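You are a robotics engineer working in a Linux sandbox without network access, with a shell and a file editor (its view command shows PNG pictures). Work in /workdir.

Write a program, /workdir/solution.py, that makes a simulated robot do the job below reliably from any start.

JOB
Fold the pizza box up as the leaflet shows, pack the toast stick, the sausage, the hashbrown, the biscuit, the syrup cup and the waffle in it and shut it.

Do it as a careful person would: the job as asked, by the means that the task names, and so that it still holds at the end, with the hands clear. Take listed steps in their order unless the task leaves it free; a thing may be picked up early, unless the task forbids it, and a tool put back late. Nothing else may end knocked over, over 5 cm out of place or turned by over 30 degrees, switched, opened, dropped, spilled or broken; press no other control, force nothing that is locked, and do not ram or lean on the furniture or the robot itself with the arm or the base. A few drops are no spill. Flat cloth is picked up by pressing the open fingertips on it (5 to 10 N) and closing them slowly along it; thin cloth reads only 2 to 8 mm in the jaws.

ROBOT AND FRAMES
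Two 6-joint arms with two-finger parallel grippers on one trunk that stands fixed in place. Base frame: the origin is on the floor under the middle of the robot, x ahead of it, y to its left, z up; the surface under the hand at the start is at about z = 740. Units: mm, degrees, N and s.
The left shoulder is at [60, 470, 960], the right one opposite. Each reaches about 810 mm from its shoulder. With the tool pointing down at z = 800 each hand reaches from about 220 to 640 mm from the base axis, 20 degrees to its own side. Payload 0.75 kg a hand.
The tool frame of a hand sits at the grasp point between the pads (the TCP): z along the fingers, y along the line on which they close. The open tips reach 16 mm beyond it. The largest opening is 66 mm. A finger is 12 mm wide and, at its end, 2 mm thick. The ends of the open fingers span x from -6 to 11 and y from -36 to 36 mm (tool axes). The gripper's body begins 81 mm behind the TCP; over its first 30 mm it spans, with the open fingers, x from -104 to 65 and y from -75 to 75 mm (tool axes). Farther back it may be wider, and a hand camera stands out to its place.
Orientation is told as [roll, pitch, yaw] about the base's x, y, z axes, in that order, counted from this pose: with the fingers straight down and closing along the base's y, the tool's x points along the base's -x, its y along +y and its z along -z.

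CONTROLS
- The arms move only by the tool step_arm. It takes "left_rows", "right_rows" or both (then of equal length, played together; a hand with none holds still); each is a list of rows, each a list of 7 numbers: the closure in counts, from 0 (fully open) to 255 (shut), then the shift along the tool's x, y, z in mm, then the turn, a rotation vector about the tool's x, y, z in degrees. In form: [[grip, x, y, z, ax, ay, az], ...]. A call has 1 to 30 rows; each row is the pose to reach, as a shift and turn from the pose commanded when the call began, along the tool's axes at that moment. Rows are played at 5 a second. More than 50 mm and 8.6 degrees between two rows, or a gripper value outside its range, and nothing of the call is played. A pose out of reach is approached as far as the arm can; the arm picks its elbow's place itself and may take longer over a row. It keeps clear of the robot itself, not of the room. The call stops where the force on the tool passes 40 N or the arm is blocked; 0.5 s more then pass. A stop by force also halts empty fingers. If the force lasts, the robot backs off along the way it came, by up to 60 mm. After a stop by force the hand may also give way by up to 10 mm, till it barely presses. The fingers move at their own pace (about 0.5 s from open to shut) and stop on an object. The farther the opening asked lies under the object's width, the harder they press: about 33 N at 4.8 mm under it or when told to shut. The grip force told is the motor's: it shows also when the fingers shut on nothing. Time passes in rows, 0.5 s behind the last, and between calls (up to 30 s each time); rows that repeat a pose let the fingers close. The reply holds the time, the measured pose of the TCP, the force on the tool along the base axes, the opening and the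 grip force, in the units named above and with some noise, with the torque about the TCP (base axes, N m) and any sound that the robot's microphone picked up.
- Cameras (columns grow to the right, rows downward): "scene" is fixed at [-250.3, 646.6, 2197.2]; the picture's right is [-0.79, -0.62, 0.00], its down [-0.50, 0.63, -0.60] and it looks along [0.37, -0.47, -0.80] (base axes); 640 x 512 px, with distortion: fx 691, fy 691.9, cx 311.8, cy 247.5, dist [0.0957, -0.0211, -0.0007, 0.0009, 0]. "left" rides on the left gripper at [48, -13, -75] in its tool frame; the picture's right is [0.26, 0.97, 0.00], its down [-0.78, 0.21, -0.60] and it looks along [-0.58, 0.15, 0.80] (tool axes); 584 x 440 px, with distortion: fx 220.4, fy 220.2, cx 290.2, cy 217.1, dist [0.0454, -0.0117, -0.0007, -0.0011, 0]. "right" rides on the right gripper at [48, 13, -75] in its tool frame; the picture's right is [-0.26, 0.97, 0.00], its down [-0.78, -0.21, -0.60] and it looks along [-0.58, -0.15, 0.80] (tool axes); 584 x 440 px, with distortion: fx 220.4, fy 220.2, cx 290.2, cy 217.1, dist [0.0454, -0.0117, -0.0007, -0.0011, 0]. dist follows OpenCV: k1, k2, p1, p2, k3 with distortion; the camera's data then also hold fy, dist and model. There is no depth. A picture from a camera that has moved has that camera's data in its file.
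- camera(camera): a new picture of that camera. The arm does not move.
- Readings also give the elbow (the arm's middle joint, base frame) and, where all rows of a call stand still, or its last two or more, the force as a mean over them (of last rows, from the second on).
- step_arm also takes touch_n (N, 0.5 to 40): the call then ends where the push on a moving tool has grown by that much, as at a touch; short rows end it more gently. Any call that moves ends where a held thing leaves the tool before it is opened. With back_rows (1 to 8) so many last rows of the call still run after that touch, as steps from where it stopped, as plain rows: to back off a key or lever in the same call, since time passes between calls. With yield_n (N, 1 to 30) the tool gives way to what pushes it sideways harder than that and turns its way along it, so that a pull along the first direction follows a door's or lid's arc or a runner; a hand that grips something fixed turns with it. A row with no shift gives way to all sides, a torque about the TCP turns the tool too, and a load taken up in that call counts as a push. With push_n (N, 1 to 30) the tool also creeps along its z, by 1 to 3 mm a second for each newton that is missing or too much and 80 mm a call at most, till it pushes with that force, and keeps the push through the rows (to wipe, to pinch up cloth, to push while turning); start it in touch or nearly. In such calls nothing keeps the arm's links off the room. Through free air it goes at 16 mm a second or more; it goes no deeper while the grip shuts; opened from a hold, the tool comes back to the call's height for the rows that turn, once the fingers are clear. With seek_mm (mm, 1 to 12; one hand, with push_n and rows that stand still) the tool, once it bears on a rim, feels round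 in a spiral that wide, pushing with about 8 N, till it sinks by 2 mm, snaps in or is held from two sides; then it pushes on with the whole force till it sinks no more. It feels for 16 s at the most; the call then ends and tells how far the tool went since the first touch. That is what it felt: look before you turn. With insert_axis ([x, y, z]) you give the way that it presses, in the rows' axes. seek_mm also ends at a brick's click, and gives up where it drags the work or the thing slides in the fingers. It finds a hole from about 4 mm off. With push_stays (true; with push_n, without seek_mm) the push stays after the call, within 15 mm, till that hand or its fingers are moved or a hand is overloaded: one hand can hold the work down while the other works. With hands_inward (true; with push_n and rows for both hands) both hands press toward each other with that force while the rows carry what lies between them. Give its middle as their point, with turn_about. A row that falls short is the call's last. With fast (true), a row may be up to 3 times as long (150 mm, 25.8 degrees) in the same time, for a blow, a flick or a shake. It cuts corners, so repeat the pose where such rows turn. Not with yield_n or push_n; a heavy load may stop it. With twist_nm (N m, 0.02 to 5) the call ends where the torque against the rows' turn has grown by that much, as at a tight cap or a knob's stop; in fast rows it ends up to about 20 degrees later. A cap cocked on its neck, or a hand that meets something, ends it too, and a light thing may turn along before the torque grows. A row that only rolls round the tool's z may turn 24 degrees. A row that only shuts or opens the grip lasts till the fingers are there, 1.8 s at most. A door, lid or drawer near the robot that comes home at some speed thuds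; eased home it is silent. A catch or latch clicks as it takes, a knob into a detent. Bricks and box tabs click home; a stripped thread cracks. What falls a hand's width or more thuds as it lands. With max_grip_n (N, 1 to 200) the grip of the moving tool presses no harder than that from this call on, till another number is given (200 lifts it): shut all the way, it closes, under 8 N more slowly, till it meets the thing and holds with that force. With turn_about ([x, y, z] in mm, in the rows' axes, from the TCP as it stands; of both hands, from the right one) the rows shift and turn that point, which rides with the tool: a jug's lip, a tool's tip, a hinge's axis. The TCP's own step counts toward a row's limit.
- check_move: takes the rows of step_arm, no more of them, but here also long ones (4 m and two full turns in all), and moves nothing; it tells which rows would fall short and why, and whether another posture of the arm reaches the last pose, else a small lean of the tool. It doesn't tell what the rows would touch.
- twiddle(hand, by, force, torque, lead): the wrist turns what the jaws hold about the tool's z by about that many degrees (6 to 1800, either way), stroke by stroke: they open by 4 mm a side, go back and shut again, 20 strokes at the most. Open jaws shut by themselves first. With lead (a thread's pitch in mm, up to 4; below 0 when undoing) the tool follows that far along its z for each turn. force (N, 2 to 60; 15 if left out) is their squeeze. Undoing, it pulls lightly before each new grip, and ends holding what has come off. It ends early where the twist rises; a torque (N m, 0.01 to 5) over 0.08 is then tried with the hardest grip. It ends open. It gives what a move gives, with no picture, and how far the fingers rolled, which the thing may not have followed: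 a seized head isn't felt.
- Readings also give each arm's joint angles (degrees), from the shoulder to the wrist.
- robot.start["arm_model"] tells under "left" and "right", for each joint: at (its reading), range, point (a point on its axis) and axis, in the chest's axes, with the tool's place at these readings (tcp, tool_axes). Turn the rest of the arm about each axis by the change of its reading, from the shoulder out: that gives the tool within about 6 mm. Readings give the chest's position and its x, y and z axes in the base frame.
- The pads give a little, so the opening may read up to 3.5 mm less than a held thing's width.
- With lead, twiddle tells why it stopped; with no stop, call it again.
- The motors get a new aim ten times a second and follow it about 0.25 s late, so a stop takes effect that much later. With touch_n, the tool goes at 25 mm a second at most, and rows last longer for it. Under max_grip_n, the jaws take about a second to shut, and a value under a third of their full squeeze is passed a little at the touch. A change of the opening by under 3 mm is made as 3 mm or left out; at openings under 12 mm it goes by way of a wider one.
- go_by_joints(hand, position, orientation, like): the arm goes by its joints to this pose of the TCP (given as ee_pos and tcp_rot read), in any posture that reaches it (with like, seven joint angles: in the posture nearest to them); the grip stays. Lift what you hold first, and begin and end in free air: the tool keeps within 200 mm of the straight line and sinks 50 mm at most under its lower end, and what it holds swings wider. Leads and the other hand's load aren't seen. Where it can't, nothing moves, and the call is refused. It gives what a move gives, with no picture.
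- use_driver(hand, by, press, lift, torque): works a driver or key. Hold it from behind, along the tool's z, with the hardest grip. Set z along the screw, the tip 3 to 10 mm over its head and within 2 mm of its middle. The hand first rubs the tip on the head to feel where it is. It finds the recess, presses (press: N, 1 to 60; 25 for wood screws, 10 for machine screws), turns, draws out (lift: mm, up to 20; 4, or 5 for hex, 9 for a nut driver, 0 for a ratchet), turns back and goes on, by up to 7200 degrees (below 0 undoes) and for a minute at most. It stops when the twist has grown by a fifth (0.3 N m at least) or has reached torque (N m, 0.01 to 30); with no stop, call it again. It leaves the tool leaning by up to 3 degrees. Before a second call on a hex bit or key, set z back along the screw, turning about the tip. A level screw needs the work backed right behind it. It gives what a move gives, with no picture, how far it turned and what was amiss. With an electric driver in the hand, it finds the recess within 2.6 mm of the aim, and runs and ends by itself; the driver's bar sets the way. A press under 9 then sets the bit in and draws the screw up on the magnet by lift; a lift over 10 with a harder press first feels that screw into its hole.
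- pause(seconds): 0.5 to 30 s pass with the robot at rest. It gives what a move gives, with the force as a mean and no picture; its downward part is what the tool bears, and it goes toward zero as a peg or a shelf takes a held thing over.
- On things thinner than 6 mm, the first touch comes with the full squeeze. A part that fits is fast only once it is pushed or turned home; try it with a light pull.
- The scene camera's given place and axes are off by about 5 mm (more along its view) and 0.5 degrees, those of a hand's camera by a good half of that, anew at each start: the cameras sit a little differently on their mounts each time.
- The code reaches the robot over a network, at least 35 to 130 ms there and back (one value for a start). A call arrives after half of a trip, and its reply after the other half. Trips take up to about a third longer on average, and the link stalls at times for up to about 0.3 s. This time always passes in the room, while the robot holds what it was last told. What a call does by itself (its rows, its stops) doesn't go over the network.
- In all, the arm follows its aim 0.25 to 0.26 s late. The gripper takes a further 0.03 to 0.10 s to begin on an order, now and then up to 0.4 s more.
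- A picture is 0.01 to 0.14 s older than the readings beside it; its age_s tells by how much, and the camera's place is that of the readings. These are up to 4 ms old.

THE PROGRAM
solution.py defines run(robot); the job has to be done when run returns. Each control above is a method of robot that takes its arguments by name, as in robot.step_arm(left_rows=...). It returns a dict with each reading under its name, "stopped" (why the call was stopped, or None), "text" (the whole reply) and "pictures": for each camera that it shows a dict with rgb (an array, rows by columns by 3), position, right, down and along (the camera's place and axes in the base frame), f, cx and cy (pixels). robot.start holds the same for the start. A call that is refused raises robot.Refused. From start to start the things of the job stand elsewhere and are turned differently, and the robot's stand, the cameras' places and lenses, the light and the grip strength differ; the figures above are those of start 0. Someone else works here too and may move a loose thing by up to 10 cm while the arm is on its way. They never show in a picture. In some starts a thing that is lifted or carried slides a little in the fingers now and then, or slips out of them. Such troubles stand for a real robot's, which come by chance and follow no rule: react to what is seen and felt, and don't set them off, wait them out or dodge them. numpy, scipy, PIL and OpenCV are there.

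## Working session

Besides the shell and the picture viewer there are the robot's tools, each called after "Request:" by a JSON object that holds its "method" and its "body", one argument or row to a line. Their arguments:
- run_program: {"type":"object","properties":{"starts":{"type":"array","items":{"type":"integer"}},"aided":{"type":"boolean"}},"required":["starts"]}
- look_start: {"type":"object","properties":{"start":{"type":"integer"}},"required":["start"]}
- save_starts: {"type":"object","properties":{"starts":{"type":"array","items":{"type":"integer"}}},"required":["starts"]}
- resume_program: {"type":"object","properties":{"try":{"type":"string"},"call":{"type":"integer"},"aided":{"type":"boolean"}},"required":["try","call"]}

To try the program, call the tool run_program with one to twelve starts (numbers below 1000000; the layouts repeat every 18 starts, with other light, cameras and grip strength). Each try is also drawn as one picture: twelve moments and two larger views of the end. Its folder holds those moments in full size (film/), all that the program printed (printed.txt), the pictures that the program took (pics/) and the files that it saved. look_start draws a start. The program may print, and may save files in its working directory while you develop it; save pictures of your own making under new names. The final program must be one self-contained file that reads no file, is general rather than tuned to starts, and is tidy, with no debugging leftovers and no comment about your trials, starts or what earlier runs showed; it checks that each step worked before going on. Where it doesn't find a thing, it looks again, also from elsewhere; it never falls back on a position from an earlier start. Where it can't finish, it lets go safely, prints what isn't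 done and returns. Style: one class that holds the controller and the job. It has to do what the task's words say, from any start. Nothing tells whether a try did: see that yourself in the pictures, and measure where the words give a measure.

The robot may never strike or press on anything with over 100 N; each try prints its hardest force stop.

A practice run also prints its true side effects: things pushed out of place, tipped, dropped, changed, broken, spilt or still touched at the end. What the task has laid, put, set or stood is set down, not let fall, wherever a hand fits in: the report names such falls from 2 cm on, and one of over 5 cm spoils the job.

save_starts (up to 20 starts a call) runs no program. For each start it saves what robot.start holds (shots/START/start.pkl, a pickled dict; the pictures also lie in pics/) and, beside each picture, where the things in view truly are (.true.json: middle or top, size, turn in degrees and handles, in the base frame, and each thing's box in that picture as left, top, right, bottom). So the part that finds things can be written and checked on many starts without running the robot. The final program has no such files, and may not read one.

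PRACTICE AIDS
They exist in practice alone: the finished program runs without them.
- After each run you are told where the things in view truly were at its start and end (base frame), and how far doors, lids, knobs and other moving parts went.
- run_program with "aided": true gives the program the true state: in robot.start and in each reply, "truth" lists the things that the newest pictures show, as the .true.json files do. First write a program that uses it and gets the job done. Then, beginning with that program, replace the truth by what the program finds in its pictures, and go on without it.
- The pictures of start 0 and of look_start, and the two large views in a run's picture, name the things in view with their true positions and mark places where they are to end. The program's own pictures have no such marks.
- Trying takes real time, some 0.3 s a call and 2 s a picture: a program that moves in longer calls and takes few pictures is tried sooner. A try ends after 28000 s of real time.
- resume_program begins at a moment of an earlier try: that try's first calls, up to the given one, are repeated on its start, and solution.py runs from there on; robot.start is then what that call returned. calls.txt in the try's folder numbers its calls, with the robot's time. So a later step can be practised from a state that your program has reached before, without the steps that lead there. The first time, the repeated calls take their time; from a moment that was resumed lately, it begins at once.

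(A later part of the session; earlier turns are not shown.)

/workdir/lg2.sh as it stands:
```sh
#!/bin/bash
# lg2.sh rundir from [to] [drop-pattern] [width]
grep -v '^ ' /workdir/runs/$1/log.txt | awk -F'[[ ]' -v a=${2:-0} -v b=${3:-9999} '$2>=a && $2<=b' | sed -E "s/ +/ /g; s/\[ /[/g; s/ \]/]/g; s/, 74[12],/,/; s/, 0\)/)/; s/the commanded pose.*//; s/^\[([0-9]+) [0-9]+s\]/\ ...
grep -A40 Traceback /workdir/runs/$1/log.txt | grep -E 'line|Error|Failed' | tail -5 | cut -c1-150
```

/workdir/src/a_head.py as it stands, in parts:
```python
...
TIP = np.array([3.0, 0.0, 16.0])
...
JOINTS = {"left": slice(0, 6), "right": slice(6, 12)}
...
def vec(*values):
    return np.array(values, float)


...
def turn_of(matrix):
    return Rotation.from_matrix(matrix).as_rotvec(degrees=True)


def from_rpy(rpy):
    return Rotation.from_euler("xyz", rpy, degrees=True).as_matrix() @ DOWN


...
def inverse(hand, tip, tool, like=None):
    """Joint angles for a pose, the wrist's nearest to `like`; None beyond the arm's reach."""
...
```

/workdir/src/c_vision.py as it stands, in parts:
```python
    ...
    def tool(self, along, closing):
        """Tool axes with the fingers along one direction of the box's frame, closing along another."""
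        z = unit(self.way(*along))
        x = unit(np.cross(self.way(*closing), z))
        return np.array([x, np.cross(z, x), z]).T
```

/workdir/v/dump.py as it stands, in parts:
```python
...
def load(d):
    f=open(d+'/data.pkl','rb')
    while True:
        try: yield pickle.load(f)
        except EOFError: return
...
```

```bash
cd /workdir; ./lg2.sh 069_start12 628 9999 'NFE|FFE|inner|top|front|near|far' 200
```

```text
629 sync [351. -147. -2.6] {'inner': 93,'top': 86,'front': 90,'near': 89,'NBE': 72,'FBE': 74,'far': 89}
631 look right 152/0 d [-4.4 -2.5 -0.7] 
631 place [48. 36. 6.] 40 22 now 165 room 28
637 look right 143/2 d [-4.5 -3. -0.5] 
637 place [0. 0. 0.] 22 22 now 22 room 26
638 pin tray (1,30,38,10)
646 unbend -358 err [-3.6 14.3 -3.6] w 39.7 gf 0.0 F [2.2 3. 1.4] (405,-95,4) flap=32 NW=100
649 unbent err [-5.3 5.8 -3.8] w 39.7 gf 0.1 F [-1.1 -0. 0.5] (405,-95,4) flap=55 NW=100
654 behind ear err [-0.7 -1.4 -0.6] w 65.7 gf 0.0 F [-0.9 -0.4 0.5] (405,-95,4) NW=100
655 tucked err [3.3 -3. -0.5] w 26.4 gf 0.0 F [-0.6 -0.8 -1.] (405,-95,4) NW=100
658 ear free err [-0.5 -0.6 -1.1] w 66.0 gf 0.1 F [0.3 0.5 -1.4] (405,-95,4) NW=100
662 behind ear err [0.9 -0.6 -1.] w 66.0 gf 0.0 F [1. 0.4 -1.1] (405,-95,4) FW=101
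663 tucked err [1.2 -1.8 -0.3] w 26.0 gf 0.1 F [-0.5 -0.3 -1.4] (405,-95,4) FW=101
666 ear free err [1. -0.2 -2.] w 66.0 gf 0.1 F [3.7 1.9 -0.1] (405,-95,4) FW=101
666 wing (-1,-1) 2.5686009227344258
672 wing held err [3.1 3.5 2.3] w 2.5 gf 14.5 F [2.2 1. -1.1] (405,-95,4) flap=55 NW=90
673 swing [8. 3.] err [2.8 3.4 1.8] w 2.5 gf 14.2 F [0.4 3.5 -0.9] (405,-95,4) lid=5 flap=55 NW=90
674 swing [18. 3.] err [2.8 1.4 -0.] w 2.5 gf 13.9 F [4.3 5.9 -5.8] (405,-96,4) lid=5 flap=55 NW=91
675 swing [28. 3.] err [1.4 0.2 1.7] w 2.2 gf 14.2 F [3.3 6.7 -6.3] (404,-96,4) lid=4 flap=55 NW=90
676 swing [37. 3.] err [4.1 -5.6 -1.3] w 2.2 gf 13.5 F [2.7 6.8 -7.1] (405,-97,4) lid=6 flap=56 NW=92
677 swing [47. 3.] err [5.1 -4.3 1.4] w 2.2 gf 13.3 F [-0.6 1.8 -5.3] (405,-97,5) lid=5 flap=56 NW=92
678 swing [57. 3.] err [5.3 -4.4 2.8] w 2.2 gf 13.0 F [-2.1 -0.9 -2.4] (405,-97,5) lid=6 flap=56 NW=93
679 swing [66. 3.] err [5.9 -4.3 3.7] w 2.2 gf 13.4 F [-3.1 -0.8 1.5] (405,-97,5) lid=11 flap=56 NW=94
680 swing [76. 3.] err [5.5 -1.8 3.3] w 2.2 gf 13.8 F [-1.2 -1.4 2.5] (405,-97,5) lid=19 flap=56 NW=94
681 swing [86. 3.] err [5.3 -1.3 2.3] w 2.2 gf 14.1 F [-2.9 -2.2 0.4] (405,-96,5) lid=26 flap=56 NW=94
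683 swing [76. 14.] err [5.5 -0.2 2.5] w 2.2 gf 14.0 F [-0.4 -0.2 1.5] (406,-96,5) lid=30 flap=56 NW=93
684 swing [65. 25.] err [5.7 -2.5 3.1] w 2.2 gf 14.1 F [-0.1 -0.5 2.8] (406,-96,5) lid=35 flap=56 NW=93
685 swing [55. 36.] err [5.6 -3.5 2.] w 2.2 gf 13.7 F [-0.8 -0.1 1.6] (406,-96,5) lid=46 flap=56 NW=93
686 swing [44. 47.] err [5.7 -2.2 2.] w 2.2 gf 13.9 F [-0.9 -0.3 2.4] (406,-96,5) lid=55 flap=56 NW=92
687 swing [34. 58.] err [5.4 -2.3 2.5] w 2.2 gf 13.6 F [-0. -0.8 1.9] (406,-96,5) lid=63 flap=56 NW=92
689 lowered err [5.1 -7.3 -1.4] w 2.2 gf 13.9 F [1.2 -2. 0.] (406,-96,5) lid=32 flap=56 NW=91
690 let go err [5.3 -7.4 -1.3] w 30.4 gf 0.0 F [-0.3 -0.5 0.] (405,-96,5) lid=31 flap=56 NW=91
691 lid free err [2.3 -3.7 -1.9] w 30.4 gf 0.1 F [-0.4 -0.4 -0.3] (406,-96,5) lid=31 flap=56 NW=91
693 MARK back call 693
696 look scene 173/58 d [-3.3 -2.5 -0.8] lid=29~3/nan
696 RETRY survey_foods the isn't where it was
698 look right 85/0 d [-4.5 -2.9 -0.9] back=33~2/29 lid=27~3/30 FBE=92~1/88 NW=100~0/91
700 look scene 170/65 d [-3.2 -2.3 -0.9] 
700 RETRY survey_foods the isn't where it was
700 Traceback (most recent call last):
701 MARK packed call 701
701 shut -1 (1,0,30) 59.865200855082826
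703 look left 45/0 d [-2.1 -10.7 -0.3] FBE=92~1/88
705 push 68 err [7.6 -9.8 10.1] w 49.6 gf 0.3 F [0.6 -1. 3.3] (400,-91,5) lid=55 flap=56 NW=91 FW=101
706 push 80 err [8.1 -8.3 10.6] w 49.6 gf 0.8 F [1.3 -0.5 3.8] (400,-91,5) lid=59 flap=56 NW=91 FW=101
707 push 93 err [8.5 -7.3 11.8] w 49.6 gf 0.1 F [0.7 0.4 2.7] (400,-91,5) lid=64 flap=56 NW=91 FW=101
708 push 105 err [11. -8.6 11.2] w 49.3 gf 0.1 F [0.2 -0.2 -0.7] (401,-91,5) lid=54 flap=56 NW=91 FW=101
709 push 118 err [13. -6.1 11.6] w 49.3 gf 0.0 F [0.5 1.3 1.2] (393,-85,2) lid=56 flap=56 NW=91 FW=101
710 push 130 err [14.4 -10.2 15.3] w 49.6 gf 0.6 F [-2.8 -2.8 4.4] (394,-81,2) lid=60 flap=57 NW=91 FW=102
711 push 143 err [20. -9.1 21.4] w 49.3 gf 0.0 F [-0.7 -3.8 6.] (397,-56,-1) lid=60 flap=57 NW=91 FW=102
712 push 155 err [24.8 -9.5 25.] w 49.3 gf 0.0 F [0.8 -3.2 9.3] (398,-32,-1) lid=59 flap=57 FW=102 FBE=102
724 tucked err [0.6 -4.5 7.7] w 64.2 gf 0.1 F [2.2 -4.6 10.3] (393,-28,-3) lid=56 FW=102 back=72 FBE=127
725 push 162 err [11.8 -3.2 17.3] w 49.0 gf 0.1 F [-2.3 -6.9 18.5] (394,-22,-2) lid=56 FW=104 back=74 FBE=133
726 push 168 err [14.6 0.3 26.9] w 49.0 gf 0.2 F [-3.8 -9.7 26.] (396,-18,-2) lid=56 FW=107 back=76 FBE=138
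727 NOTE ['stopped in row 5 (right hand): the force on the tool passed its limit at 40 N (the readings are from after the stop); 
728 Traceback (most recent call last):
728 MARK end call 728
  File "solution.py", line 467, in move
  File "solution.py", line 418, in play
  File "solution.py", line 439, in send
    raise Failed("the arm stopped short: " + (stop or "out of reach"))
<run_path>.Failed: the arm stopped short: stopped in row 5 (right hand): the force on the tool passed its limit at 40 N (the readings are from after t
```

View /workdir/runs/069_start12/film.png

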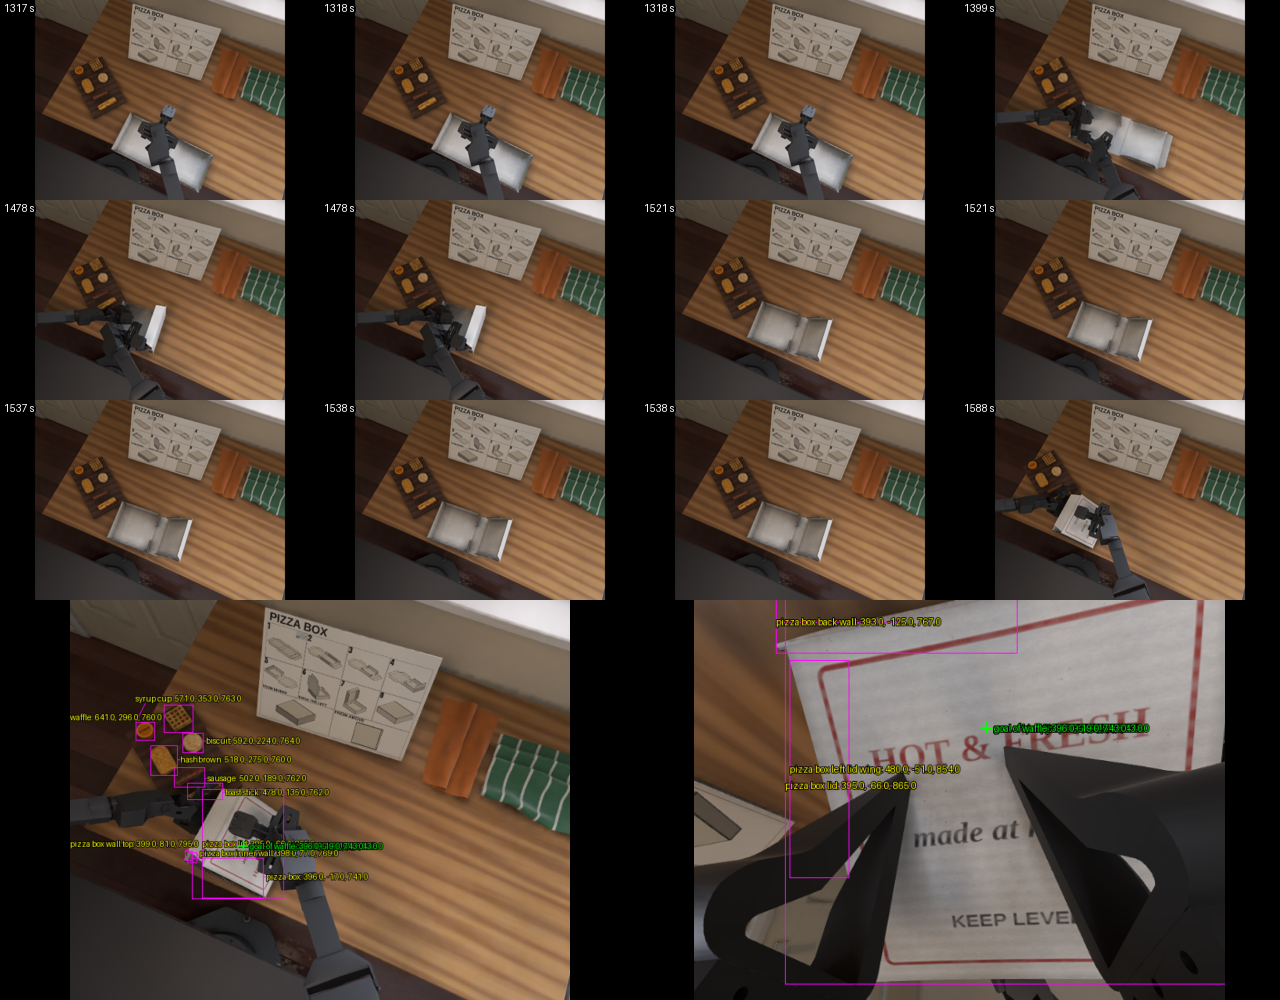

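```bash
cd /workdir && ls runs/069_start12 | tr '\n' ' '; python3 - <<'E'
import cv2,numpy as np
a=cv2.imread('/workdir/runs/069_start12/ov_0696_look.png'); print(a.shape)
b=cv2.imread('/workdir/runs/069_start12/ov_0703_look.png')
a=cv2.resize(a[480:900,320:860],None,fx=1.4,fy=1.4); b=cv2.resize(b,(int(b.shape[1]*a.shape[0]/b.shape[0]),a.shape[0]))
cv2.imwrite('/workdir/v/a.png',np.hstack([a,b]))
E
cat v/rows.py
```

```text
calls.txt data.pkl film film.png log.txt mark_back.pkl mark_end.pkl mark_packed.pkl ov_0631_look.png ov_0637_look.png ov_0649_right.png ov_0696_look.png ov_0698_look.png ov_0700_look.png ov_0701_scene.png ov_0703_look.png ov_0720_before.png ov_0724_tucked.png pics printed.txt shot0629.pkl shot0631.pkl shot0637.pkl shot0649.pkl shot0696.pkl shot0698.pkl shot0700.pkl shot0701.pkl shot0703.pkl shot0720.pkl shot0724.pkl solution.py (1024, 1280, 3)
import pickle,sys,numpy as np
exec(open('/workdir/src/a_head.py').read())
np.set_printoptions(suppress=True,precision=1,linewidth=200)
run,t0,t1=sys.argv[1],float(sys.argv[2]),float(sys.argv[3]); h=sys.argv[4] if len(sys.argv)>4 else 'right'
f=open(f'/workdir/runs/{run}/data.pkl','rb')
while True:
    try: d=pickle.load(f)
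    except EOFError: break
    r=d[0]
    if t0<=r['time_s']<=t1 and h+'_rows' in d[1]:
        rows=np.array(d[1][h+'_rows']); tool=from_rpy(r[h+'_tcp_rot']); tip=vec(*r[h+'_ee_pos'])+tool@TIP
        p,R=d[2][h]; w=rows[:,1:4]@R.T+p-R@TIP+np.array([R@turn(a)@TIP for a in rows[:,4:]])
        print(r['time_s'],'read',tip,'aim',forward(h,d[3][h]-d[6][JOINTS[h]])[0],'F',r[h+'_contact_force'],'ask',d[4][h],'w',r[h+'_width'],'\n    cmd z',w[:,2])
```

View /workdir/v/a.png

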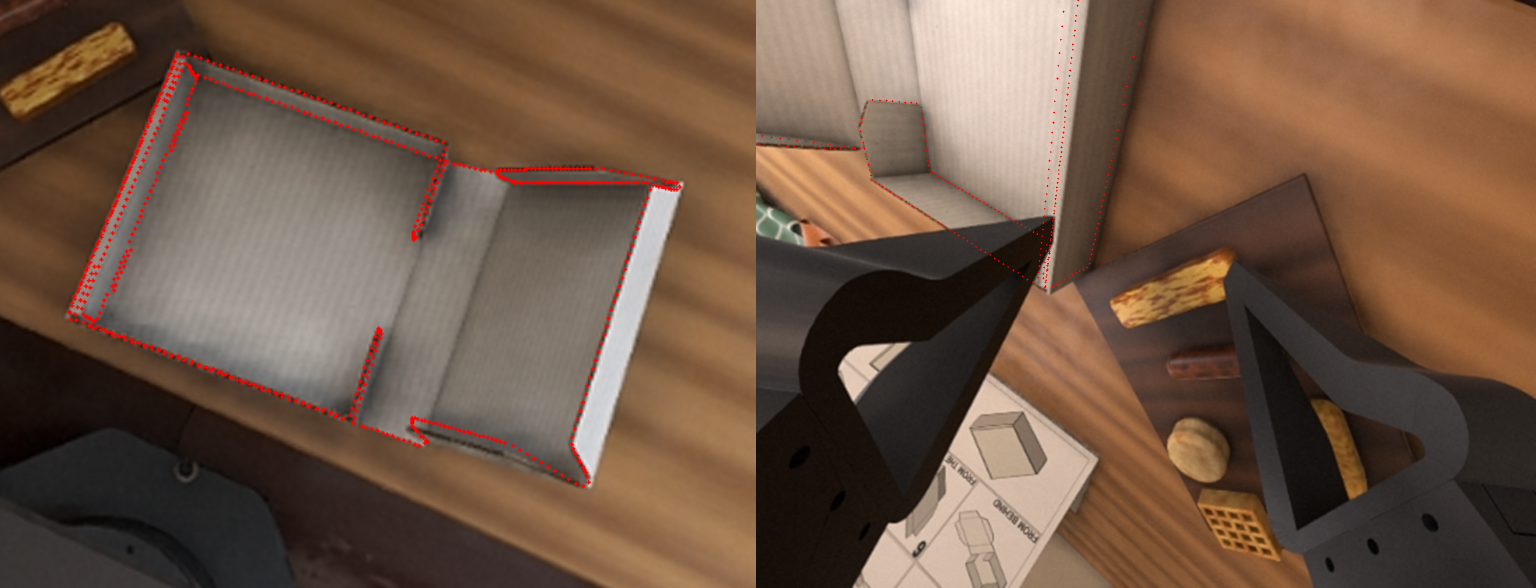

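```bash
cd /workdir && cat > v/jerr.py <<'E'
import pickle,sys,numpy as np
exec(open('/workdir/src/a_head.py').read())
np.set_printoptions(suppress=True,precision=1,linewidth=200)
run,t0,t1=sys.argv[1],float(sys.argv[2]),float(sys.argv[3]); h=sys.argv[4] if len(sys.argv)>4 else 'right'
f=open(f'/workdir/runs/{run}/data.pkl','rb')
while True:
    try: d=pickle.load(f)
    except EOFError: break
    r=d[0]
    if t0<=r['time_s']<=t1 and h+'_rows' in d[1]:
        rough=np.delete(vec(*r[h+'_joint angles']),2); tool=from_rpy(r[h+'_tcp_rot']); q=inverse(h,vec(*r[h+'_ee_pos'])+tool@TIP,tool,like=rough)
        aim=d[3][h]-d[6][JOINTS[h]]; c=inverse(h,*d[2][h],like=aim)
        print(round(r['time_s']),'q',q,'q-aim',q-aim,'cmd-aim',c-aim,'F',r[h+'_contact_force'],'T',r[h+'_ft_torque'])
E
grep -E "^\[70[3-9]|^\[71[0-2]" runs/069_start12/log.txt | cut -c1-70; python3 v/jerr.py 069_start12 1520 1566; python3 -c "
import pickle;m=pickle.load(open('runs/069_start12/mark_packed.pkl','rb'));print(m['trim'],m['effort'])"
```

```text
[703 1542s] look left 45/0 d [ -2.1 -10.7  -0.3] FBE=92~1/88
[705 1551s] push 68 tip [   7.6 -211.9  189.6] err [ 7.6 -9.8 10.1] w 
[706 1553s] push 80 tip [   8.1 -172.7  204.8] err [ 8.1 -8.3 10.6] w 
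[707 1555s] push 93 tip [   8.5 -132.2  210.2] err [ 8.5 -7.3 11.8] w 
[708 1557s] push 105 tip [ 11.  -97.1 197.4] err [11.  -8.6 11.2] w 49
[709 1559s] push 118 tip [ 13.  -64.2 179.5] err [13.  -6.1 11.6] w 49
[710 1561s] push 130 tip [ 14.4 -44.8 160.6] err [ 14.4 -10.2  15.3] w
[711 1563s] push 143 tip [ 20.  -29.6 142.9] err [20.  -9.1 21.4] w 49
[712 1564s] push 155 tip [ 24.8 -14.3 126.3] err [24.8 -9.5 25. ] w 49
1521 q [-63.1 -16.9 106.7  -0.6  89.6 -60.7] q-aim [-3.6  0.6  1.6 -0.1 -1.3 -0.5] cmd-aim [108.7  30.   -7.4 -15.2  -2.3 197.7] F [0.3, -1.2, 1.3] T [0.07, 0.02, -0.03]
1529 q [38.3 18.5 80.  -3.2 77.2 36.5] q-aim [-0.4 -1.7 -0.3 -2.7 -0.8  2. ] cmd-aim [-98.2 -37.6  24.5  -2.9  12.3 -92.8] F [-1.3, 0.3, -0.4] T [-0.04, 0.05, -0.02]
1537 q [-63.1 -17.  106.4  -0.5  89.8 -61.1] q-aim [-3.6  0.6  1.3 -0.  -1.1 -0.9] cmd-aim [ 98.2  37.4 -25.1  -2.9 -13.5  96.6] F [1.1, -1.5, 0.5] T [0.08, 0.01, -0.04]
1548 q [  9.2   4.2 109.9   7.3  61.9 -87.2] q-aim [-0.9 -1.4  0.6 -1.1 -1.2  0.9] cmd-aim [-69.6 -23.   -4.5 -11.7  27.2  29.8] F [-1.0, -0.3, -1.2] T [0.04, -0.1, -0.02]
1551 q [ 21.3   7.  103.7   6.1  63.1 -74.4] q-aim [-0.8 -1.5 -0.  -1.8 -0.9  1.3] cmd-aim [-11.9  -3.1   5.3  -2.5  -1.5 -10.5] F [0.7, -1.0, 3.3] T [-0.03, 0.21, 0.09]
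1553 q [ 26.8   8.3  98.9   5.4  65.7 -67.9] q-aim [-0.5 -1.6  0.1 -2.  -1.1  2. ] cmd-aim [-5.2 -1.5  4.5 -2.5 -3.4 -3.9] F [1.3, -0.4, 3.8] T [-0.04, 0.2, 0.06]
1555 q [ 31.8  10.9  94.3   5.3  66.8 -62.9] q-aim [-0.3 -1.6 -0.1 -2.3 -0.9  2.2] cmd-aim [-4.8 -2.8  4.2 -3.2 -1.6 -3. ] F [0.7, 0.4, 2.7] T [0.0, 0.15, 0.02]
1557 q [ 34.6  14.2  92.5   7.9  63.6 -61.4] q-aim [-0.5 -1.4 -0.3 -2.5 -0.9  1.9] cmd-aim [-3.  -3.3  1.3 -5.7  2.6  0.2] F [0.2, -0.2, -0.7] T [-0.06, 0.01, 0.02]
1559 q [ 37.   17.7  91.4  10.6  59.5 -60.6] q-aim [-0.4 -1.  -0.8 -2.8 -0.7  2.4] cmd-aim [-2.2 -3.4  0.3 -5.9  3.7  1.6] F [0.4, 1.3, 1.2] T [-0.07, 0.07, 0.05]
1561 q [ 37.8  20.   92.3  13.9  54.4 -62.1] q-aim [-0.9 -1.8 -0.3 -3.  -0.7  2.2] cmd-aim [-1.4 -3.4 -0.7 -6.4  4.4  3.2] F [-2.6, -3.0, 4.4] T [0.03, 0.1, 0.03]
1563 q [ 38.2  22.4  92.8  17.3  49.5 -64.3] q-aim [-1.1 -2.2 -0.9 -3.1 -0.8  2.5] cmd-aim [-0.6 -3.1 -1.4 -6.4  4.2  4.4] F [-0.5, -3.8, 6.0] T [0.02, -0.11, -0.03]
1564 q [ 39.3  25.8  90.9  17.8  47.4 -63.5] q-aim [-1.6 -2.2 -1.4 -2.9 -0.5  2.5] cmd-aim [-1.6 -3.7  1.1 -3.2  1.8  1.1] F [1.0, -3.1, 9.3] T [0.03, 0.12, 0.03]
1566 q [ 39.3  26.   91.5  18.3  47.1 -63.9] q-aim [-1.7 -2.  -0.8 -2.5 -0.8  2.1] cmd-aim [ 0.  -0.3 -0.3 -2.9 -0.6  1.9] F [0.2, -5.7, 12.6] T [0.05, -0.12, -0.08]
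{'left': array([-0.98378735,  0.23217841,  0.26067752, -0.13062384,  0.09183205,
        1.50925583]), 'right': array([ 0.01091906,  0.75531907,  0.05872829, -2.9179617 , -0.61589773,
        1.88887611])} {'left': array([0., 0., 0., 0., 0., 0.]), 'right': array([0., 0., 0., 0., 0., 0.])}
```

```bash
cd /workdir && sed -n '690,698p' runs/069_start12/calls.txt | cut -c1-260; python3 v/jerr.py 069_start12 1500 1522; python3 - <<'E'
import pickle
m=pickle.load(open('/workdir/runs/069_start12/mark_packed.pkl','rb')); print(m['reading']['text'][:1500]); print([k for k in m['reading']])
E
grep -h NOTE runs/06*/log.txt | cut -c1-200 | sed -E 's/^\[[^]]*\]//; s/[0-9]+/N/g' | sort | uniq -c | sort -rn | head
```

```text
690 1505.0 s step_arm
691 1507.0 s step_arm
692 1508.4 s step_arm
693 1510.2 s step_arm
694 1515.1 s step_arm
695 1520.9 s step_arm
696 1521.0 s camera
697 1529.0 s step_arm
698 1529.1 s camera
1503 q [ 46.1  12.8 109.1 -17.4  75.1 139.3] q-aim [-0.4 -0.1  0.7 -1.9 -0.7  0.7] cmd-aim [ 10.6  20.2 -18.2 -10.3  22.2  10.2] F [1.3, -1.9, 0.0] T [-0.09, -0.17, 0.13]
1505 q [ 46.1  12.8 109.1 -17.5  75.1 139.4] q-aim [-0.4 -0.1  0.7 -1.9 -0.8  0.8] cmd-aim [ 0.2  1.1  0.9 -1.4 -0.4 -0.1] F [-0.3, -0.5, 0.0] T [0.02, 0.05, -0.03]
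1507 q [ 49.1  11.4  97.5 -15.6  88.4 138.1] q-aim [ 0.1 -0.1  0.7 -1.3 -0.6  0.5] cmd-aim [ -2.3   2.5  12.4  -2.6 -13.5   0.9] F [-0.4, -0.4, -0.3] T [0.11, -0.01, 0.01]
1521 q [-63.1 -16.9 106.7  -0.6  89.6 -60.7] q-aim [-3.6  0.6  1.6 -0.1 -1.3 -0.5] cmd-aim [108.7  30.   -7.4 -15.2  -2.3 197.7] F [0.3, -1.2, 1.3] T [0.07, 0.02, -0.03]
time_s: 1537.1
left_ee_pos: [288.1, 476.9, 1014.2]
left_tcp_rot: [-0.8, 1.7, -2.5]
left_contact_force: [1.2, 0.2, 0.4]
left_mean force: [0.46, 0.15, -0.31]
left_ft_torque: [0.0, -0.03, 0.01]
left_width: 64.5
left_gripper_force: 0.1
left_joint angles: [-2.3, -22.9, 0.0, 121.7, 0.7, 83.1, -5.0]
left_elbow: [-2.1, 466.8, 1260.1]
right_ee_pos: [181.8, -713.7, 1067.7]
right_tcp_rot: [-0.9, 0.1, -2.0]
right_contact_force: [1.1, -1.5, 0.5]
right_mean force: [0.7, -1.46, 1.18]
right_ft_torque: [0.08, 0.01, -0.04]
right_width: 64.2
right_gripper_force: 0.0
right_joint angles: [-63.0, -16.9, 0.0, 106.3, -0.6, 89.9, -61.0]
right_elbow: [46.0, -443.1, 1264.0]
right joints allow a turn about the tool's z of: [230.0, -110.0]
chest position: [-0.1, -0.1, 960.0]
chest axes: [[1.0, 0.0, 0.0], [0.0, 1.0, 0.0], [0.0, 0.0, 1.0]]
['stopped', 'text', 'time_s', 'left_ee_pos', 'left_tcp_rot', 'left_contact_force', 'left_mean force', 'left_ft_torque', 'left_width', 'left_gripper_force', 'left_joint angles', 'left_elbow', 'right_ee_pos', 'right_tcp_rot', 'right_contact_force', 'right_mean force', 'right_ft_torque', 'right_width', 'right_gripper_force', 'right_joint angles', 'right_elbow', "right joints allow a turn about the tool's z of", 'chest position', 'chest axes', 'truth', 'pictures']
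      2  NOTE ['stopped in row N (right hand): the force on the tool passed its limit at N N (the readings are from after the stop); the commanded pose is now the measured one']
      1  NOTE ['stopped in row N (right hand): the held thing left the tool; the commanded pose is now the measured one']
      1  NOTE ['stopped in row N (left hand): the held thing left the tool; the commanded pose is now the measured one']
      1  NOTE ['heard: click, click']
```

```bash
cd /workdir && cat > v/jerr.py <<'E'
import pickle,sys,numpy as np
exec(open('/workdir/src/a_head.py').read())
np.set_printoptions(suppress=True,precision=1,linewidth=200)
run,t0,t1=sys.argv[1],float(sys.argv[2]),float(sys.argv[3]); h=sys.argv[4] if len(sys.argv)>4 else 'right'
f=open(f'/workdir/runs/{run}/data.pkl','rb'); D=[]
while True:
    try: D.append(pickle.load(f))
    except EOFError: break
for d,n in zip(D,D[1:]):
    r=d[0]
    if t0<=r['time_s']<=t1 and h+'_rows' in d[1]:
        rough=np.delete(vec(*r[h+'_joint angles']),2); tool=from_rpy(r[h+'_tcp_rot']); tip=vec(*r[h+'_ee_pos'])+tool@TIP; q=inverse(h,tip,tool,like=rough)
        aim=d[3][h]-d[6][JOINTS[h]]; c=inverse(h,*n[2][h],like=aim)
        print(round(r['time_s']),len(d[1][h+'_rows']),'q',q.round(),'q-cmd',q-c,'cmd-aim',c-aim,'tip-cmd',tip-n[2][h][0],(tip-n[2][h][0])@tool,'F',r[h+'_contact_force'])
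E
python3 v/jerr.py 069_start12 1440 1556 | cut -c1-220
```

```text
1441 3 q [-11.  19. 134.  51.  57.  33.] q-cmd [ 0.2 -0.2  0.3  3.1  0.5 -2.1] cmd-aim [ 0.   0.1 -0.3 -2.9 -0.6  1.9] tip-cmd [4.4 7.1 4.7] [8.1 5.  1. ] F [1.4, -1.1, -0.8]
1443 6 q [-11.  28. 133.  56.  53.  24.] q-cmd [ 0.5 -0.3  0.2  3.3  0.7 -2.3] cmd-aim [ 0.   0.1 -0.3 -2.9 -0.6  1.9] tip-cmd [6.  8.2 5.6] [9.3 6.9 1.1] F [-1.0, 0.5, 1.0]
1446 7 q [-11.  28. 132.  56.  53.  25.] q-cmd [ 0.6 -0.3  0.2  3.7  0.8 -1.8] cmd-aim [ 0.   0.1 -0.3 -2.9 -0.6  1.9] tip-cmd [7.1 9.2 6.1] [10.4  8.   1.3] F [2.1, 1.1, -1.1]
1448 6 q [ -4.  16. 135.  48.  46.  42.] q-cmd [ 0.6 -0.5  0.5  4.1  0.1 -2.4] cmd-aim [ 0.   0.1 -0.3 -2.9 -0.6  1.9] tip-cmd [ 4.1 10.2  5.2] [11.   5.   0.9] F [0.2, 3.5, -0.9]
1450 6 q [  5.   8. 134.  34.  44.  64.] q-cmd [ 1.  -0.3  0.1  3.9 -0.2 -1.8] cmd-aim [-0.5  0.5 -0.5 -4.  -0.1  2.3] tip-cmd [ 2.8 13.1  4.4] [13.5  3.9  0.9] F [3.9, 6.2, -5.8]
1452 6 q [ 15.   2. 132.  19.  45.  87.] q-cmd [ 1.4 -0.9  0.4  3.2 -0.9 -0.9] cmd-aim [-0.9  0.3 -0.1 -3.9  0.2  1.8] tip-cmd [-0.2 14.9  5.3] [15.7  1.  -1.7] F [2.9, 6.9, -6.3]
1453 6 q [ 24.   1. 127.   5.  51. 107.] q-cmd [ 0.7 -0.8  0.5  2.1 -1.2 -0.2] cmd-aim [-1.3  0.8 -0.3 -3.3  0.4  1. ] tip-cmd [-1.5 10.1  2.6] [10.4 -0.8 -1.9] F [2.3, 7.0, -7.1]
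1455 6 q [ 34.   3. 120.  -5.  60. 123.] q-cmd [ 0.5 -1.   0.5  0.8 -0.9  0.9] cmd-aim [-0.8  0.7 -0.5 -2.2  0.4  0.3] tip-cmd [-1.6  5.5  3. ] [ 5.3 -1.3 -3.5] F [-0.7, 1.8, -5.3]
1457 6 q [ 42.   7. 112. -12.  70. 134.] q-cmd [ 0.1 -1.3  0.5  0.1 -0.5  1.2] cmd-aim [-0.5  0.9 -0.5 -1.4  0.4 -0.1] tip-cmd [-0.1  1.3  5. ] [ 0.1 -0.1 -5.1] F [-2.0, -1.0, -2.4]
1459 6 q [ 49.  15. 102. -17.  82. 141.] q-cmd [-0.3 -1.1 -0.1  0.2  0.3  1.2] cmd-aim [-0.1  1.1 -0.5 -1.4  0.4 -0.1] tip-cmd [ 1.3 -0.5  7. ] [-3.5  1.3 -6.1] F [-3.0, -1.0, 1.5]
1461 6 q [ 55.  23.  92. -21.  93. 146.] q-cmd [-0.2 -1.  -0.3 -0.2  0.4  1.1] cmd-aim [ 0.3  1.   0.  -1.4 -0.2 -0.1] tip-cmd [2.5 0.2 8.4] [-4.7  2.6 -6.9] F [-1.1, -1.5, 2.5]
1462 6 q [ 59.  33.  80. -24. 104. 149.] q-cmd [-0.2 -0.8 -0.7 -0.   0.5  1. ] cmd-aim [ 0.2  0.9  0.3 -1.4 -0.4 -0.1] tip-cmd [2.5 1.3 8.2] [-4.8  2.7 -6.7] F [-2.8, -2.4, 0.4]
1480 4 q [ 59.  32.  83. -24. 102. 148.] q-cmd [-0.1 -1.1 -0.6 -0.2 -0.1  0.9] cmd-aim [ 0.2  0.8  0.7 -1.4 -0.5 -0.1] tip-cmd [3.4 3.3 8.8] [-3.7  3.7 -8.5] F [-0.4, -0.2, 1.5]
1481 4 q [ 58.  32.  84. -25. 102. 148.] q-cmd [-0.2 -1.  -0.9 -0.3  0.3  0.8] cmd-aim [ 0.1  1.1  0.6 -1.4  0.  -0.1] tip-cmd [4.1 3.1 9.6] [-4.7  4.3 -8.8] F [-0.1, -0.5, 2.8]
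1482 4 q [ 57.  31.  87. -25. 100. 149.] q-cmd [-0.3 -1.2 -0.6 -0.2  0.   0.7] cmd-aim [ 0.2  1.   0.9 -1.4 -0.3 -0.1] tip-cmd [4.6 2.3 9.2] [-5.1  4.7 -7.9] F [-0.8, -0.1, 1.6]
1484 4 q [ 57.  32.  88. -26. 100. 149.] q-cmd [-0.2 -1.  -0.8 -0.5  0.2  0.8] cmd-aim [ 0.3  1.1  0.6 -1.4 -0.  -0.1] tip-cmd [5.  2.7 8.5] [-4.5  5.2 -7.5] F [-0.9, -0.4, 2.4]
1485 4 q [ 57.  32.  89. -26.  98. 150.] q-cmd [-0.2 -0.9 -0.9 -0.3  0.4  0.8] cmd-aim [ 0.2  1.   0.8 -1.4 -0.1 -0.1] tip-cmd [4.5 3.1 8.5] [-4.3  4.8 -7.8] F [0.0, -0.8, 1.9]
1503 8 q [ 46.  13. 109. -17.  75. 139.] q-cmd [-0.6 -1.2 -0.2 -0.5 -0.4  0.8] cmd-aim [ 0.2  1.1  0.9 -1.4 -0.4 -0.1] tip-cmd [ 6.3 -0.8  7.1] [-4.   6.2 -6. ] F [1.3, -1.9, 0.0]
1505 4 q [ 46.  13. 109. -17.  75. 139.] q-cmd [-0.6 -1.2 -0.2 -0.5 -0.4  0.9] cmd-aim [ 0.2  1.1  0.9 -1.4 -0.4 -0.1] tip-cmd [ 6.5 -0.9  7.2] [-4.1  6.4 -6.1] F [-0.3, -0.5, 0.0]
1507 7 q [ 49.  11.  98. -16.  88. 138.] q-cmd [-0.1 -1.1 -0.2  0.1 -0.2  0.6] cmd-aim [ 0.2  1.   0.9 -1.4 -0.4 -0.1] tip-cmd [1.6 1.3 7. ] [-1.6  1.6 -6.9] F [-0.4, -0.4, -0.3]
1521 26 q [-63. -17. 107.  -1.  90. -61.] q-cmd [-3.7  0.5  1.9  2.9 -0.7 -2.4] cmd-aim [ 0.   0.1 -0.3 -2.9 -0.6  1.9] tip-cmd [ -7.8   0.4 -12.8] [ 7.8  0.2 12.8] F [0.3, -1.2, 1.3]
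1529 26 q [38. 19. 80. -3. 77. 37.] q-cmd [-0.4 -1.3  0.   0.2 -0.2  0.1] cmd-aim [ 0.  -0.3 -0.3 -2.9 -0.6  1.9] tip-cmd [ 2.1 -1.8 10.7] [ -3.   -1.9 -10.5] F [-1.3, 0.3, -0.4]
1537 26 q [-63. -17. 106.  -1.  90. -61.] q-cmd [-3.6  0.4  1.6  2.9 -0.5 -2.8] cmd-aim [ 0.   0.1 -0.3 -2.9 -0.6  1.9] tip-cmd [ -7.4   0.2 -11.1] [ 7.4  0.1 11.1] F [1.1, -1.5, 0.5]
1548 19 q [  9.   4. 110.   7.  62. -87.] q-cmd [-0.9 -1.3  0.9  1.9 -0.6 -1. ] cmd-aim [ 0.  -0.1 -0.3 -2.9 -0.6  1.9] tip-cmd [-1.7 -0.3  4.3] [-0.3  1.4 -4.4] F [-1.0, -0.3, -1.2]
1551 12 q [ 21.   7. 104.   6.  63. -74.] q-cmd [-0.8 -1.4  0.3  1.1 -0.2 -0.6] cmd-aim [ 0.  -0.2 -0.3 -2.9 -0.6  1.9] tip-cmd [ 1.2 -1.5  8.5] [ 0.5 -1.7 -8.5] F [0.7, -1.0, 3.3]
1553 8 q [ 27.   8.  99.   5.  66. -68.] q-cmd [-0.5 -1.4  0.4  0.9 -0.5  0.1] cmd-aim [ 0.  -0.2 -0.3 -2.9 -0.6  1.9] tip-cmd [ 0.8 -0.5  8.6] [-0.6 -1.5 -8.5] F [1.3, -0.4, 3.8]
1555 7 q [ 32.  11.  94.   5.  67. -63.] q-cmd [-0.3 -1.4  0.2  0.6 -0.3  0.3] cmd-aim [ 0.  -0.2 -0.3 -2.9 -0.6  1.9] tip-cmd [ 0.6 -0.   9.5] [-1.3 -1.3 -9.3] F [0.7, 0.4, 2.7]
```

```bash
cd /workdir && cat > v/drift.py <<'E'
import pickle,sys,numpy as np
exec(open('/workdir/src/a_head.py').read())
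np.set_printoptions(suppress=True,precision=1,linewidth=200)
run=sys.argv[1]; h=sys.argv[2] if len(sys.argv)>2 else 'right'; every=int(sys.argv[3]) if len(sys.argv)>3 else 12
f=open(f'/workdir/runs/{run}/data.pkl','rb'); D=[]
while True:
    try: D.append(pickle.load(f))
    except EOFError: break
out=[]
for d,n in zip(D,D[1:]):
    r=d[0]
    if h+'_rows' in d[1] and np.abs(d[4][h]).max()<0.5:
        tool=from_rpy(r[h+'_tcp_rot']); tip=vec(*r[h+'_ee_pos'])+tool@TIP
        out.append((r['time_s'],*turn_of(tool@n[2][h][1].T),*(tip-n[2][h][0]),*tip))
out=np.array(out)
for k in range(0,len(out),every):
    m=np.median(out[k:k+every],0); print(int(m[0]),'rot',m[1:4],'pos',m[4:7],'at',m[7:].astype(int))
E
ls -d runs/05* runs/06* | tr '\n' ' '; echo; grep -l NOTE runs/05*/log.txt runs/06*/log.txt; python3 v/drift.py 069_start12 right 8; python3 v/drift.py 061_start12 right 6
```

```text
runs/050_start12 runs/050_start2 runs/050_start8 runs/051_start2 runs/052_start12 runs/053_start12 runs/054_start12 runs/055_start12 runs/056_start12 runs/057_start12 runs/058_start12 runs/059_start12 runs/060_start12 runs/061_start12 runs/062_start12 runs/063_start12 runs/064_start12 runs/065_start12 runs/066_start12 runs/067_start12 runs/068_start100 runs/068_start101 runs/068_start102 runs/068_start103 runs/068_start104 runs/068_start105 runs/068_start106 runs/068_start107 runs/068_start108 runs/068_start110 runs/068_start112 runs/068_start116 runs/069_start12 
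runs/050_start12/log.txt
runs/050_start2/log.txt
runs/050_start8/log.txt
runs/053_start12/log.txt
runs/054_start12/log.txt
runs/055_start12/log.txt
runs/058_start12/log.txt
runs/059_start12/log.txt
runs/061_start12/log.txt
runs/063_start12/log.txt
runs/066_start12/log.txt
runs/069_start12/log.txt
1330 rot [ 1.2 -0.8 -0.7] pos [3.9 1.9 7.5] at [ 433 -182  770]
1376 rot [ 1.2 -1.3 -0.8] pos [6.2 4.3 7.9] at [ 312 -200  779]
1408 rot [ 1.1 -0.7 -0.8] pos [5.  1.9 8. ] at [ 502 -187  778]
1440 rot [ 2.1 -1.3 -0.9] pos [4.7 7.3 5.4] at [ 328 -374  801]
1456 rot [ 1.2 -1.1 -0.9] pos [0.6 3.4 5.1] at [ 329 -292  884]
1484 rot [ 1.2 -1.7 -0.7] pos [4.5 2.5 8.5] at [ 324 -231  887]
1549 rot [ 1.4 -1.  -0.8] pos [ 0.7 -0.4  8.5] at [ 421 -288  948]
1565 rot [ 2.1 -2.5 -2.5] pos [22.  -3.8 25.4] at [ 421 -110  865]
1048 rot [0.6 1.3 0. ] pos [ -2.7   2.6 -10.6] at [ 439 -611  829]
1068 rot [-0.3  0.9  0. ] pos [-2.7 -0.9 -6. ] at [ 375 -412  769]
1090 rot [-0.2  0.9  0.2] pos [-3.7 -0.8 -4.3] at [ 346 -398  769]
1110 rot [-0.6  1.3  0.1] pos [ -5.2  -2.2 -10.4] at [ 452 -277  770]
1127 rot [-1.   0.6 -0.1] pos [-3.3 -5.7 -6.1] at [ 255 -166  769]
1143 rot [-0.7  1.   0. ] pos [-3.9 -2.3 -8.4] at [ 364 -202  770]
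1248 rot [ 1.  -1.1 -0.7] pos [ 6.2  3.8 10.6] at [364 -87 795]
1301 rot [ 1.3 -0.9 -0.7] pos [ 4.   5.8 10.6] at [358 -84 776]
```

```bash
cd /workdir && grep -B2 -A2 NOTE runs/061_start12/log.txt | cut -c1-200; python3 v/drift.py 061_start12 left 6; python3 v/drift.py 069_start12 left 6; python3 v/jerr.py 061_start12 1140 1260 | cut -c1-200 | tail -14
```

```text
[573 1231s] over (103, 32, 48, 66.0) [104.1  27.5] tip [-2.3 81.9 51.9] err [-2.3  0.9 -4.6] w 66.0 gf 0.1 F [ 1.8  2.3 -0.8] box (362, -141, 741, -2, 0) NFE=89 inner=49 top=26 front=87 FFE=89 NBE=72 
[574 1233s] over (103, 32, 48, 48) [102.7  29.5] tip [-2.4 86.8 47. ] err [-2.4 -0.1 -2.9] w 47.1 gf 2.3 F [1.5 0.5 0.3] box (362, -141, 741, -2, 0) NFE=93 inner=59 top=27 front=90 FFE=93 NBE=72 FBE=7
[575 1235s] NOTE ['stopped in row 4 (left hand): the held thing left the tool; the commanded pose is now the measured one']
[576 1236s] over (103, 32, 48, 40) [103.   30.9] tip [-1.1 89.4 45.9] err [-1.2 -0.1 -0.9] w 40.6 gf 1.4 F [1.3 0.5 3.6] box (362, -141, 741, -2, 0) NFE=94 inner=63 top=31 front=91 FFE=94 NBE=72 FBE=7
[577 1238s] over (103, 32, 48, 34) [102.7  31.6] tip [-1.2 90.8 44.8] err [-1.1 -0.9  0.2] w 35.6 gf 6.7 F [1.2 5.4 8.1] box (362, -141, 741, -2, 0) NFE=92 inner=77 top=26 front=90 FFE=92 NBE=72 FBE=7
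--
[600 1271s] press 18 [array([93.2, 45.9]), array([108.9,  28.9])] tip [  5.  101.1  37.4] err [ 5.   5.4 -2.8] w 23.2 gf 22.0 F [-1.2  7.8 17.2] box (369, -138, 751, -2, 6) inner=113 top=65 front=90 n
[602 1274s] press 22 [array([93.9, 44.7]), array([108.8,  28.5])] tip [  5.1 101.3  36.6] err [ 5.1  5.7 -3.6] w 22.0 gf 19.3 F [ 0.3  7.6 18.9] box (369, -139, 756, -1, 8) inner=106 top=74 front=90 n
[603 1276s] NOTE ['heard: click, click']
[604 1278s] press 26 [array([98.6, 38.4]), array([109.6,  26.6])] tip [  5.2 104.1  32.5] err [ 5.2  8.4 -7.7] w 16.1 gf 21.3 F [-0.7  6.9 20.9] box (369, -137, 781, -1, 23) inner=98 top=82 front=90 n
[606 1282s] press 30 [array([98.3, 38.2]), array([109.4,  26.4])] tip [  4.9 103.9  32.3] err [ 4.9  8.2 -7.9] w 16.1 gf 22.0 F [-0.8  6.2 25.8] box (368, -138, 782, -1, 24) inner=97 top=83 front=90 n
1159 rot [ 1.1  0.9 -0. ] pos [-2.4  4.1 -9. ] at [345  33 895]
1188 rot [1.1 0.9 0.1] pos [ -3.3   5.3 -12.2] at [367   7 766]
1221 rot [2.  1.5 0.4] pos [ -0.4   9.7 -21.5] at [368 -33 794]
1305 rot [1.2 0.9 0.1] pos [  2.3   4.1 -15.2] at [364 -48 813]
1348 rot [ 1.   0.2 -1.1] pos [ -8.4  -0.2 -12.5] at [401 -74 756]
1555 rot [ 1.1  1.1 -0.2] pos [ -3.5   3.  -11.8] at [393  62 836]
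1578 rot [ 0.7  0.4 -0.2] pos [-2.1  0.7 -7. ] at [396  16 795]
1179 3 q [ 33.  25. 121.  41.  26. -92.] q-cmd [ 0.2  0.8  0.3 -0.1  0.   0.2] cmd-aim [-0.1 -0.7 -0.2  0.2 -0.2  0.1] tip-cmd [-5.5 -1.9 -6.9] [4.5 5.6 5.5] F [-1.0, -0.9, 0.0]
1181 7 q [ 33.  27. 121.  44.  24. -95.] q-cmd [ 0.2 -0.6 -0.5  0.4 -0.2  0.2] cmd-aim [-0.1  0.7  0.5 -0.2 -0.3  0.1] tip-cmd [5.3 4.8 6.4] [-6.9 -5.4 -3.9] F [3.0, 0.3, 13.6]
1182 3 q [ 33.  27. 121.  44.  24. -95.] q-cmd [ 0.3 -0.9 -0.6  0.4  0.   0.3] cmd-aim [-0.2  0.9  0.6 -0.3 -0.3  0.1] tip-cmd [5.7 6.5 8.4] [-9.2 -5.8 -5.2] F [1.7, 1.9, 13.7]
1183 3 q [ 33.  27. 121.  45.  24. -95.] q-cmd [ 0.1 -1.1 -0.7  1.1  0.  -0.5] cmd-aim [-0.2  1.2  0.7 -0.4 -0.3  0.1] tip-cmd [ 7.5  7.5 10.4] [-11.   -7.6  -6.6] F [1.6, 0.3, 20.7]
1242 4 q [ 33.  25. 121.  45.  24. -95.] q-cmd [-0.  -0.9  0.1  1.3 -0.3 -0.6] cmd-aim [-0.1 -0.7 -0.2  0.2 -0.2  0.1] tip-cmd [3.6 2.9 6.7] [-5.4 -3.9 -4.7] F [-0.9, -0.4, -0.8]
1246 15 q [  39.   27.  113.   79.   30. -117.] q-cmd [-0.1 -1.  -0.7  0.8 -0.  -0.1] cmd-aim [-0.1 -0.8 -0.2  0.2 -0.2  0.1] tip-cmd [ 6.8  5.1 12.8] [-12.5  -7.2  -5.2] F [2.2, 1.3, 0.2]
1247 3 q [  39.   27.  114.   78.   29. -117.] q-cmd [-0.  -1.1 -0.2  0.7 -0.3 -0.3] cmd-aim [ 0.1  0.1  0.1 -0.2 -0.   0.1] tip-cmd [ 5.2  3.4 10.9] [-9.8 -5.5 -5.5] F [0.2, -0.9, -0.5]
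1249 3 q [  39.   28.  113.   77.   30. -117.] q-cmd [ 0.  -1.  -0.4  0.4 -0.4 -0. ] cmd-aim [ 0.   1.   0.1 -0.7  0.3  0.1] tip-cmd [ 6.2  3.7 10.4] [-9.7 -6.4 -5.1] F [0.0, -1.1, 0.1]
1250 3 q [  39.   28.  113.   78.   30. -117.] q-cmd [-0.  -1.  -0.5  0.6 -0.4  0.2] cmd-aim [ 0.   1.   0.2 -0.6  0.3  0.1] tip-cmd [ 6.8  4.1 10.7] [-10.2  -6.9  -5. ] F [-0.8, -0.1, 0.1]
1252 3 q [  39.   28.  114.   78.   30. -117.] q-cmd [ 0.  -1.  -0.3  0.9 -0.4 -0.2] cmd-aim [ 0.   1.   0.5 -0.6  0.3  0.1] tip-cmd [ 6.2  3.9 10.5] [-10.   -6.3  -5. ] F [0.6, 0.5, -1.3]
1254 7 q [  40.   32.  113.   81.   29. -121.] q-cmd [-0.1 -0.9 -0.8  0.3 -0.4  0. ] cmd-aim [ 0.1  1.   0.4 -0.6  0.3  0.1] tip-cmd [ 9.1  4.5 10.6] [-10.4  -9.2  -4.7] F [0.2, -0.3, -0.4]
1256 6 q [  41.   34.  111.   83.   28. -122.] q-cmd [-0.4 -1.  -0.5  0.4 -0.4 -0.1] cmd-aim [ 0.3  0.9  0.4 -0.5  0.3  0.1] tip-cmd [10.1  2.4 11.1] [ -9.2 -10.3  -6.3] F [-1.1, -2.4, 0.0]
1258 6 q [  41.   35.  110.   84.   28. -123.] q-cmd [-1.2 -1.4 -0.3  0.1 -0.5 -0.5] cmd-aim [ 0.6  0.9  0.3 -0.4  0.4  0.1] tip-cmd [14.7 -2.2 12.5] [ -6.6 -15.3 -10.1] F [-1.6, -7.8, 1.7]
1259 5 q [  42.   36.  108.   83.   27. -121.] q-cmd [-1.8 -1.3 -0.4 -0.6 -0.6  0.2] cmd-aim [ 0.9  0.8  0.2 -0.4  0.4  0.1] tip-cmd [19.7 -5.9 12. ] [ -3.5 -20.4 -11.8] F [-1.2, -8.5, 0.6]
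```

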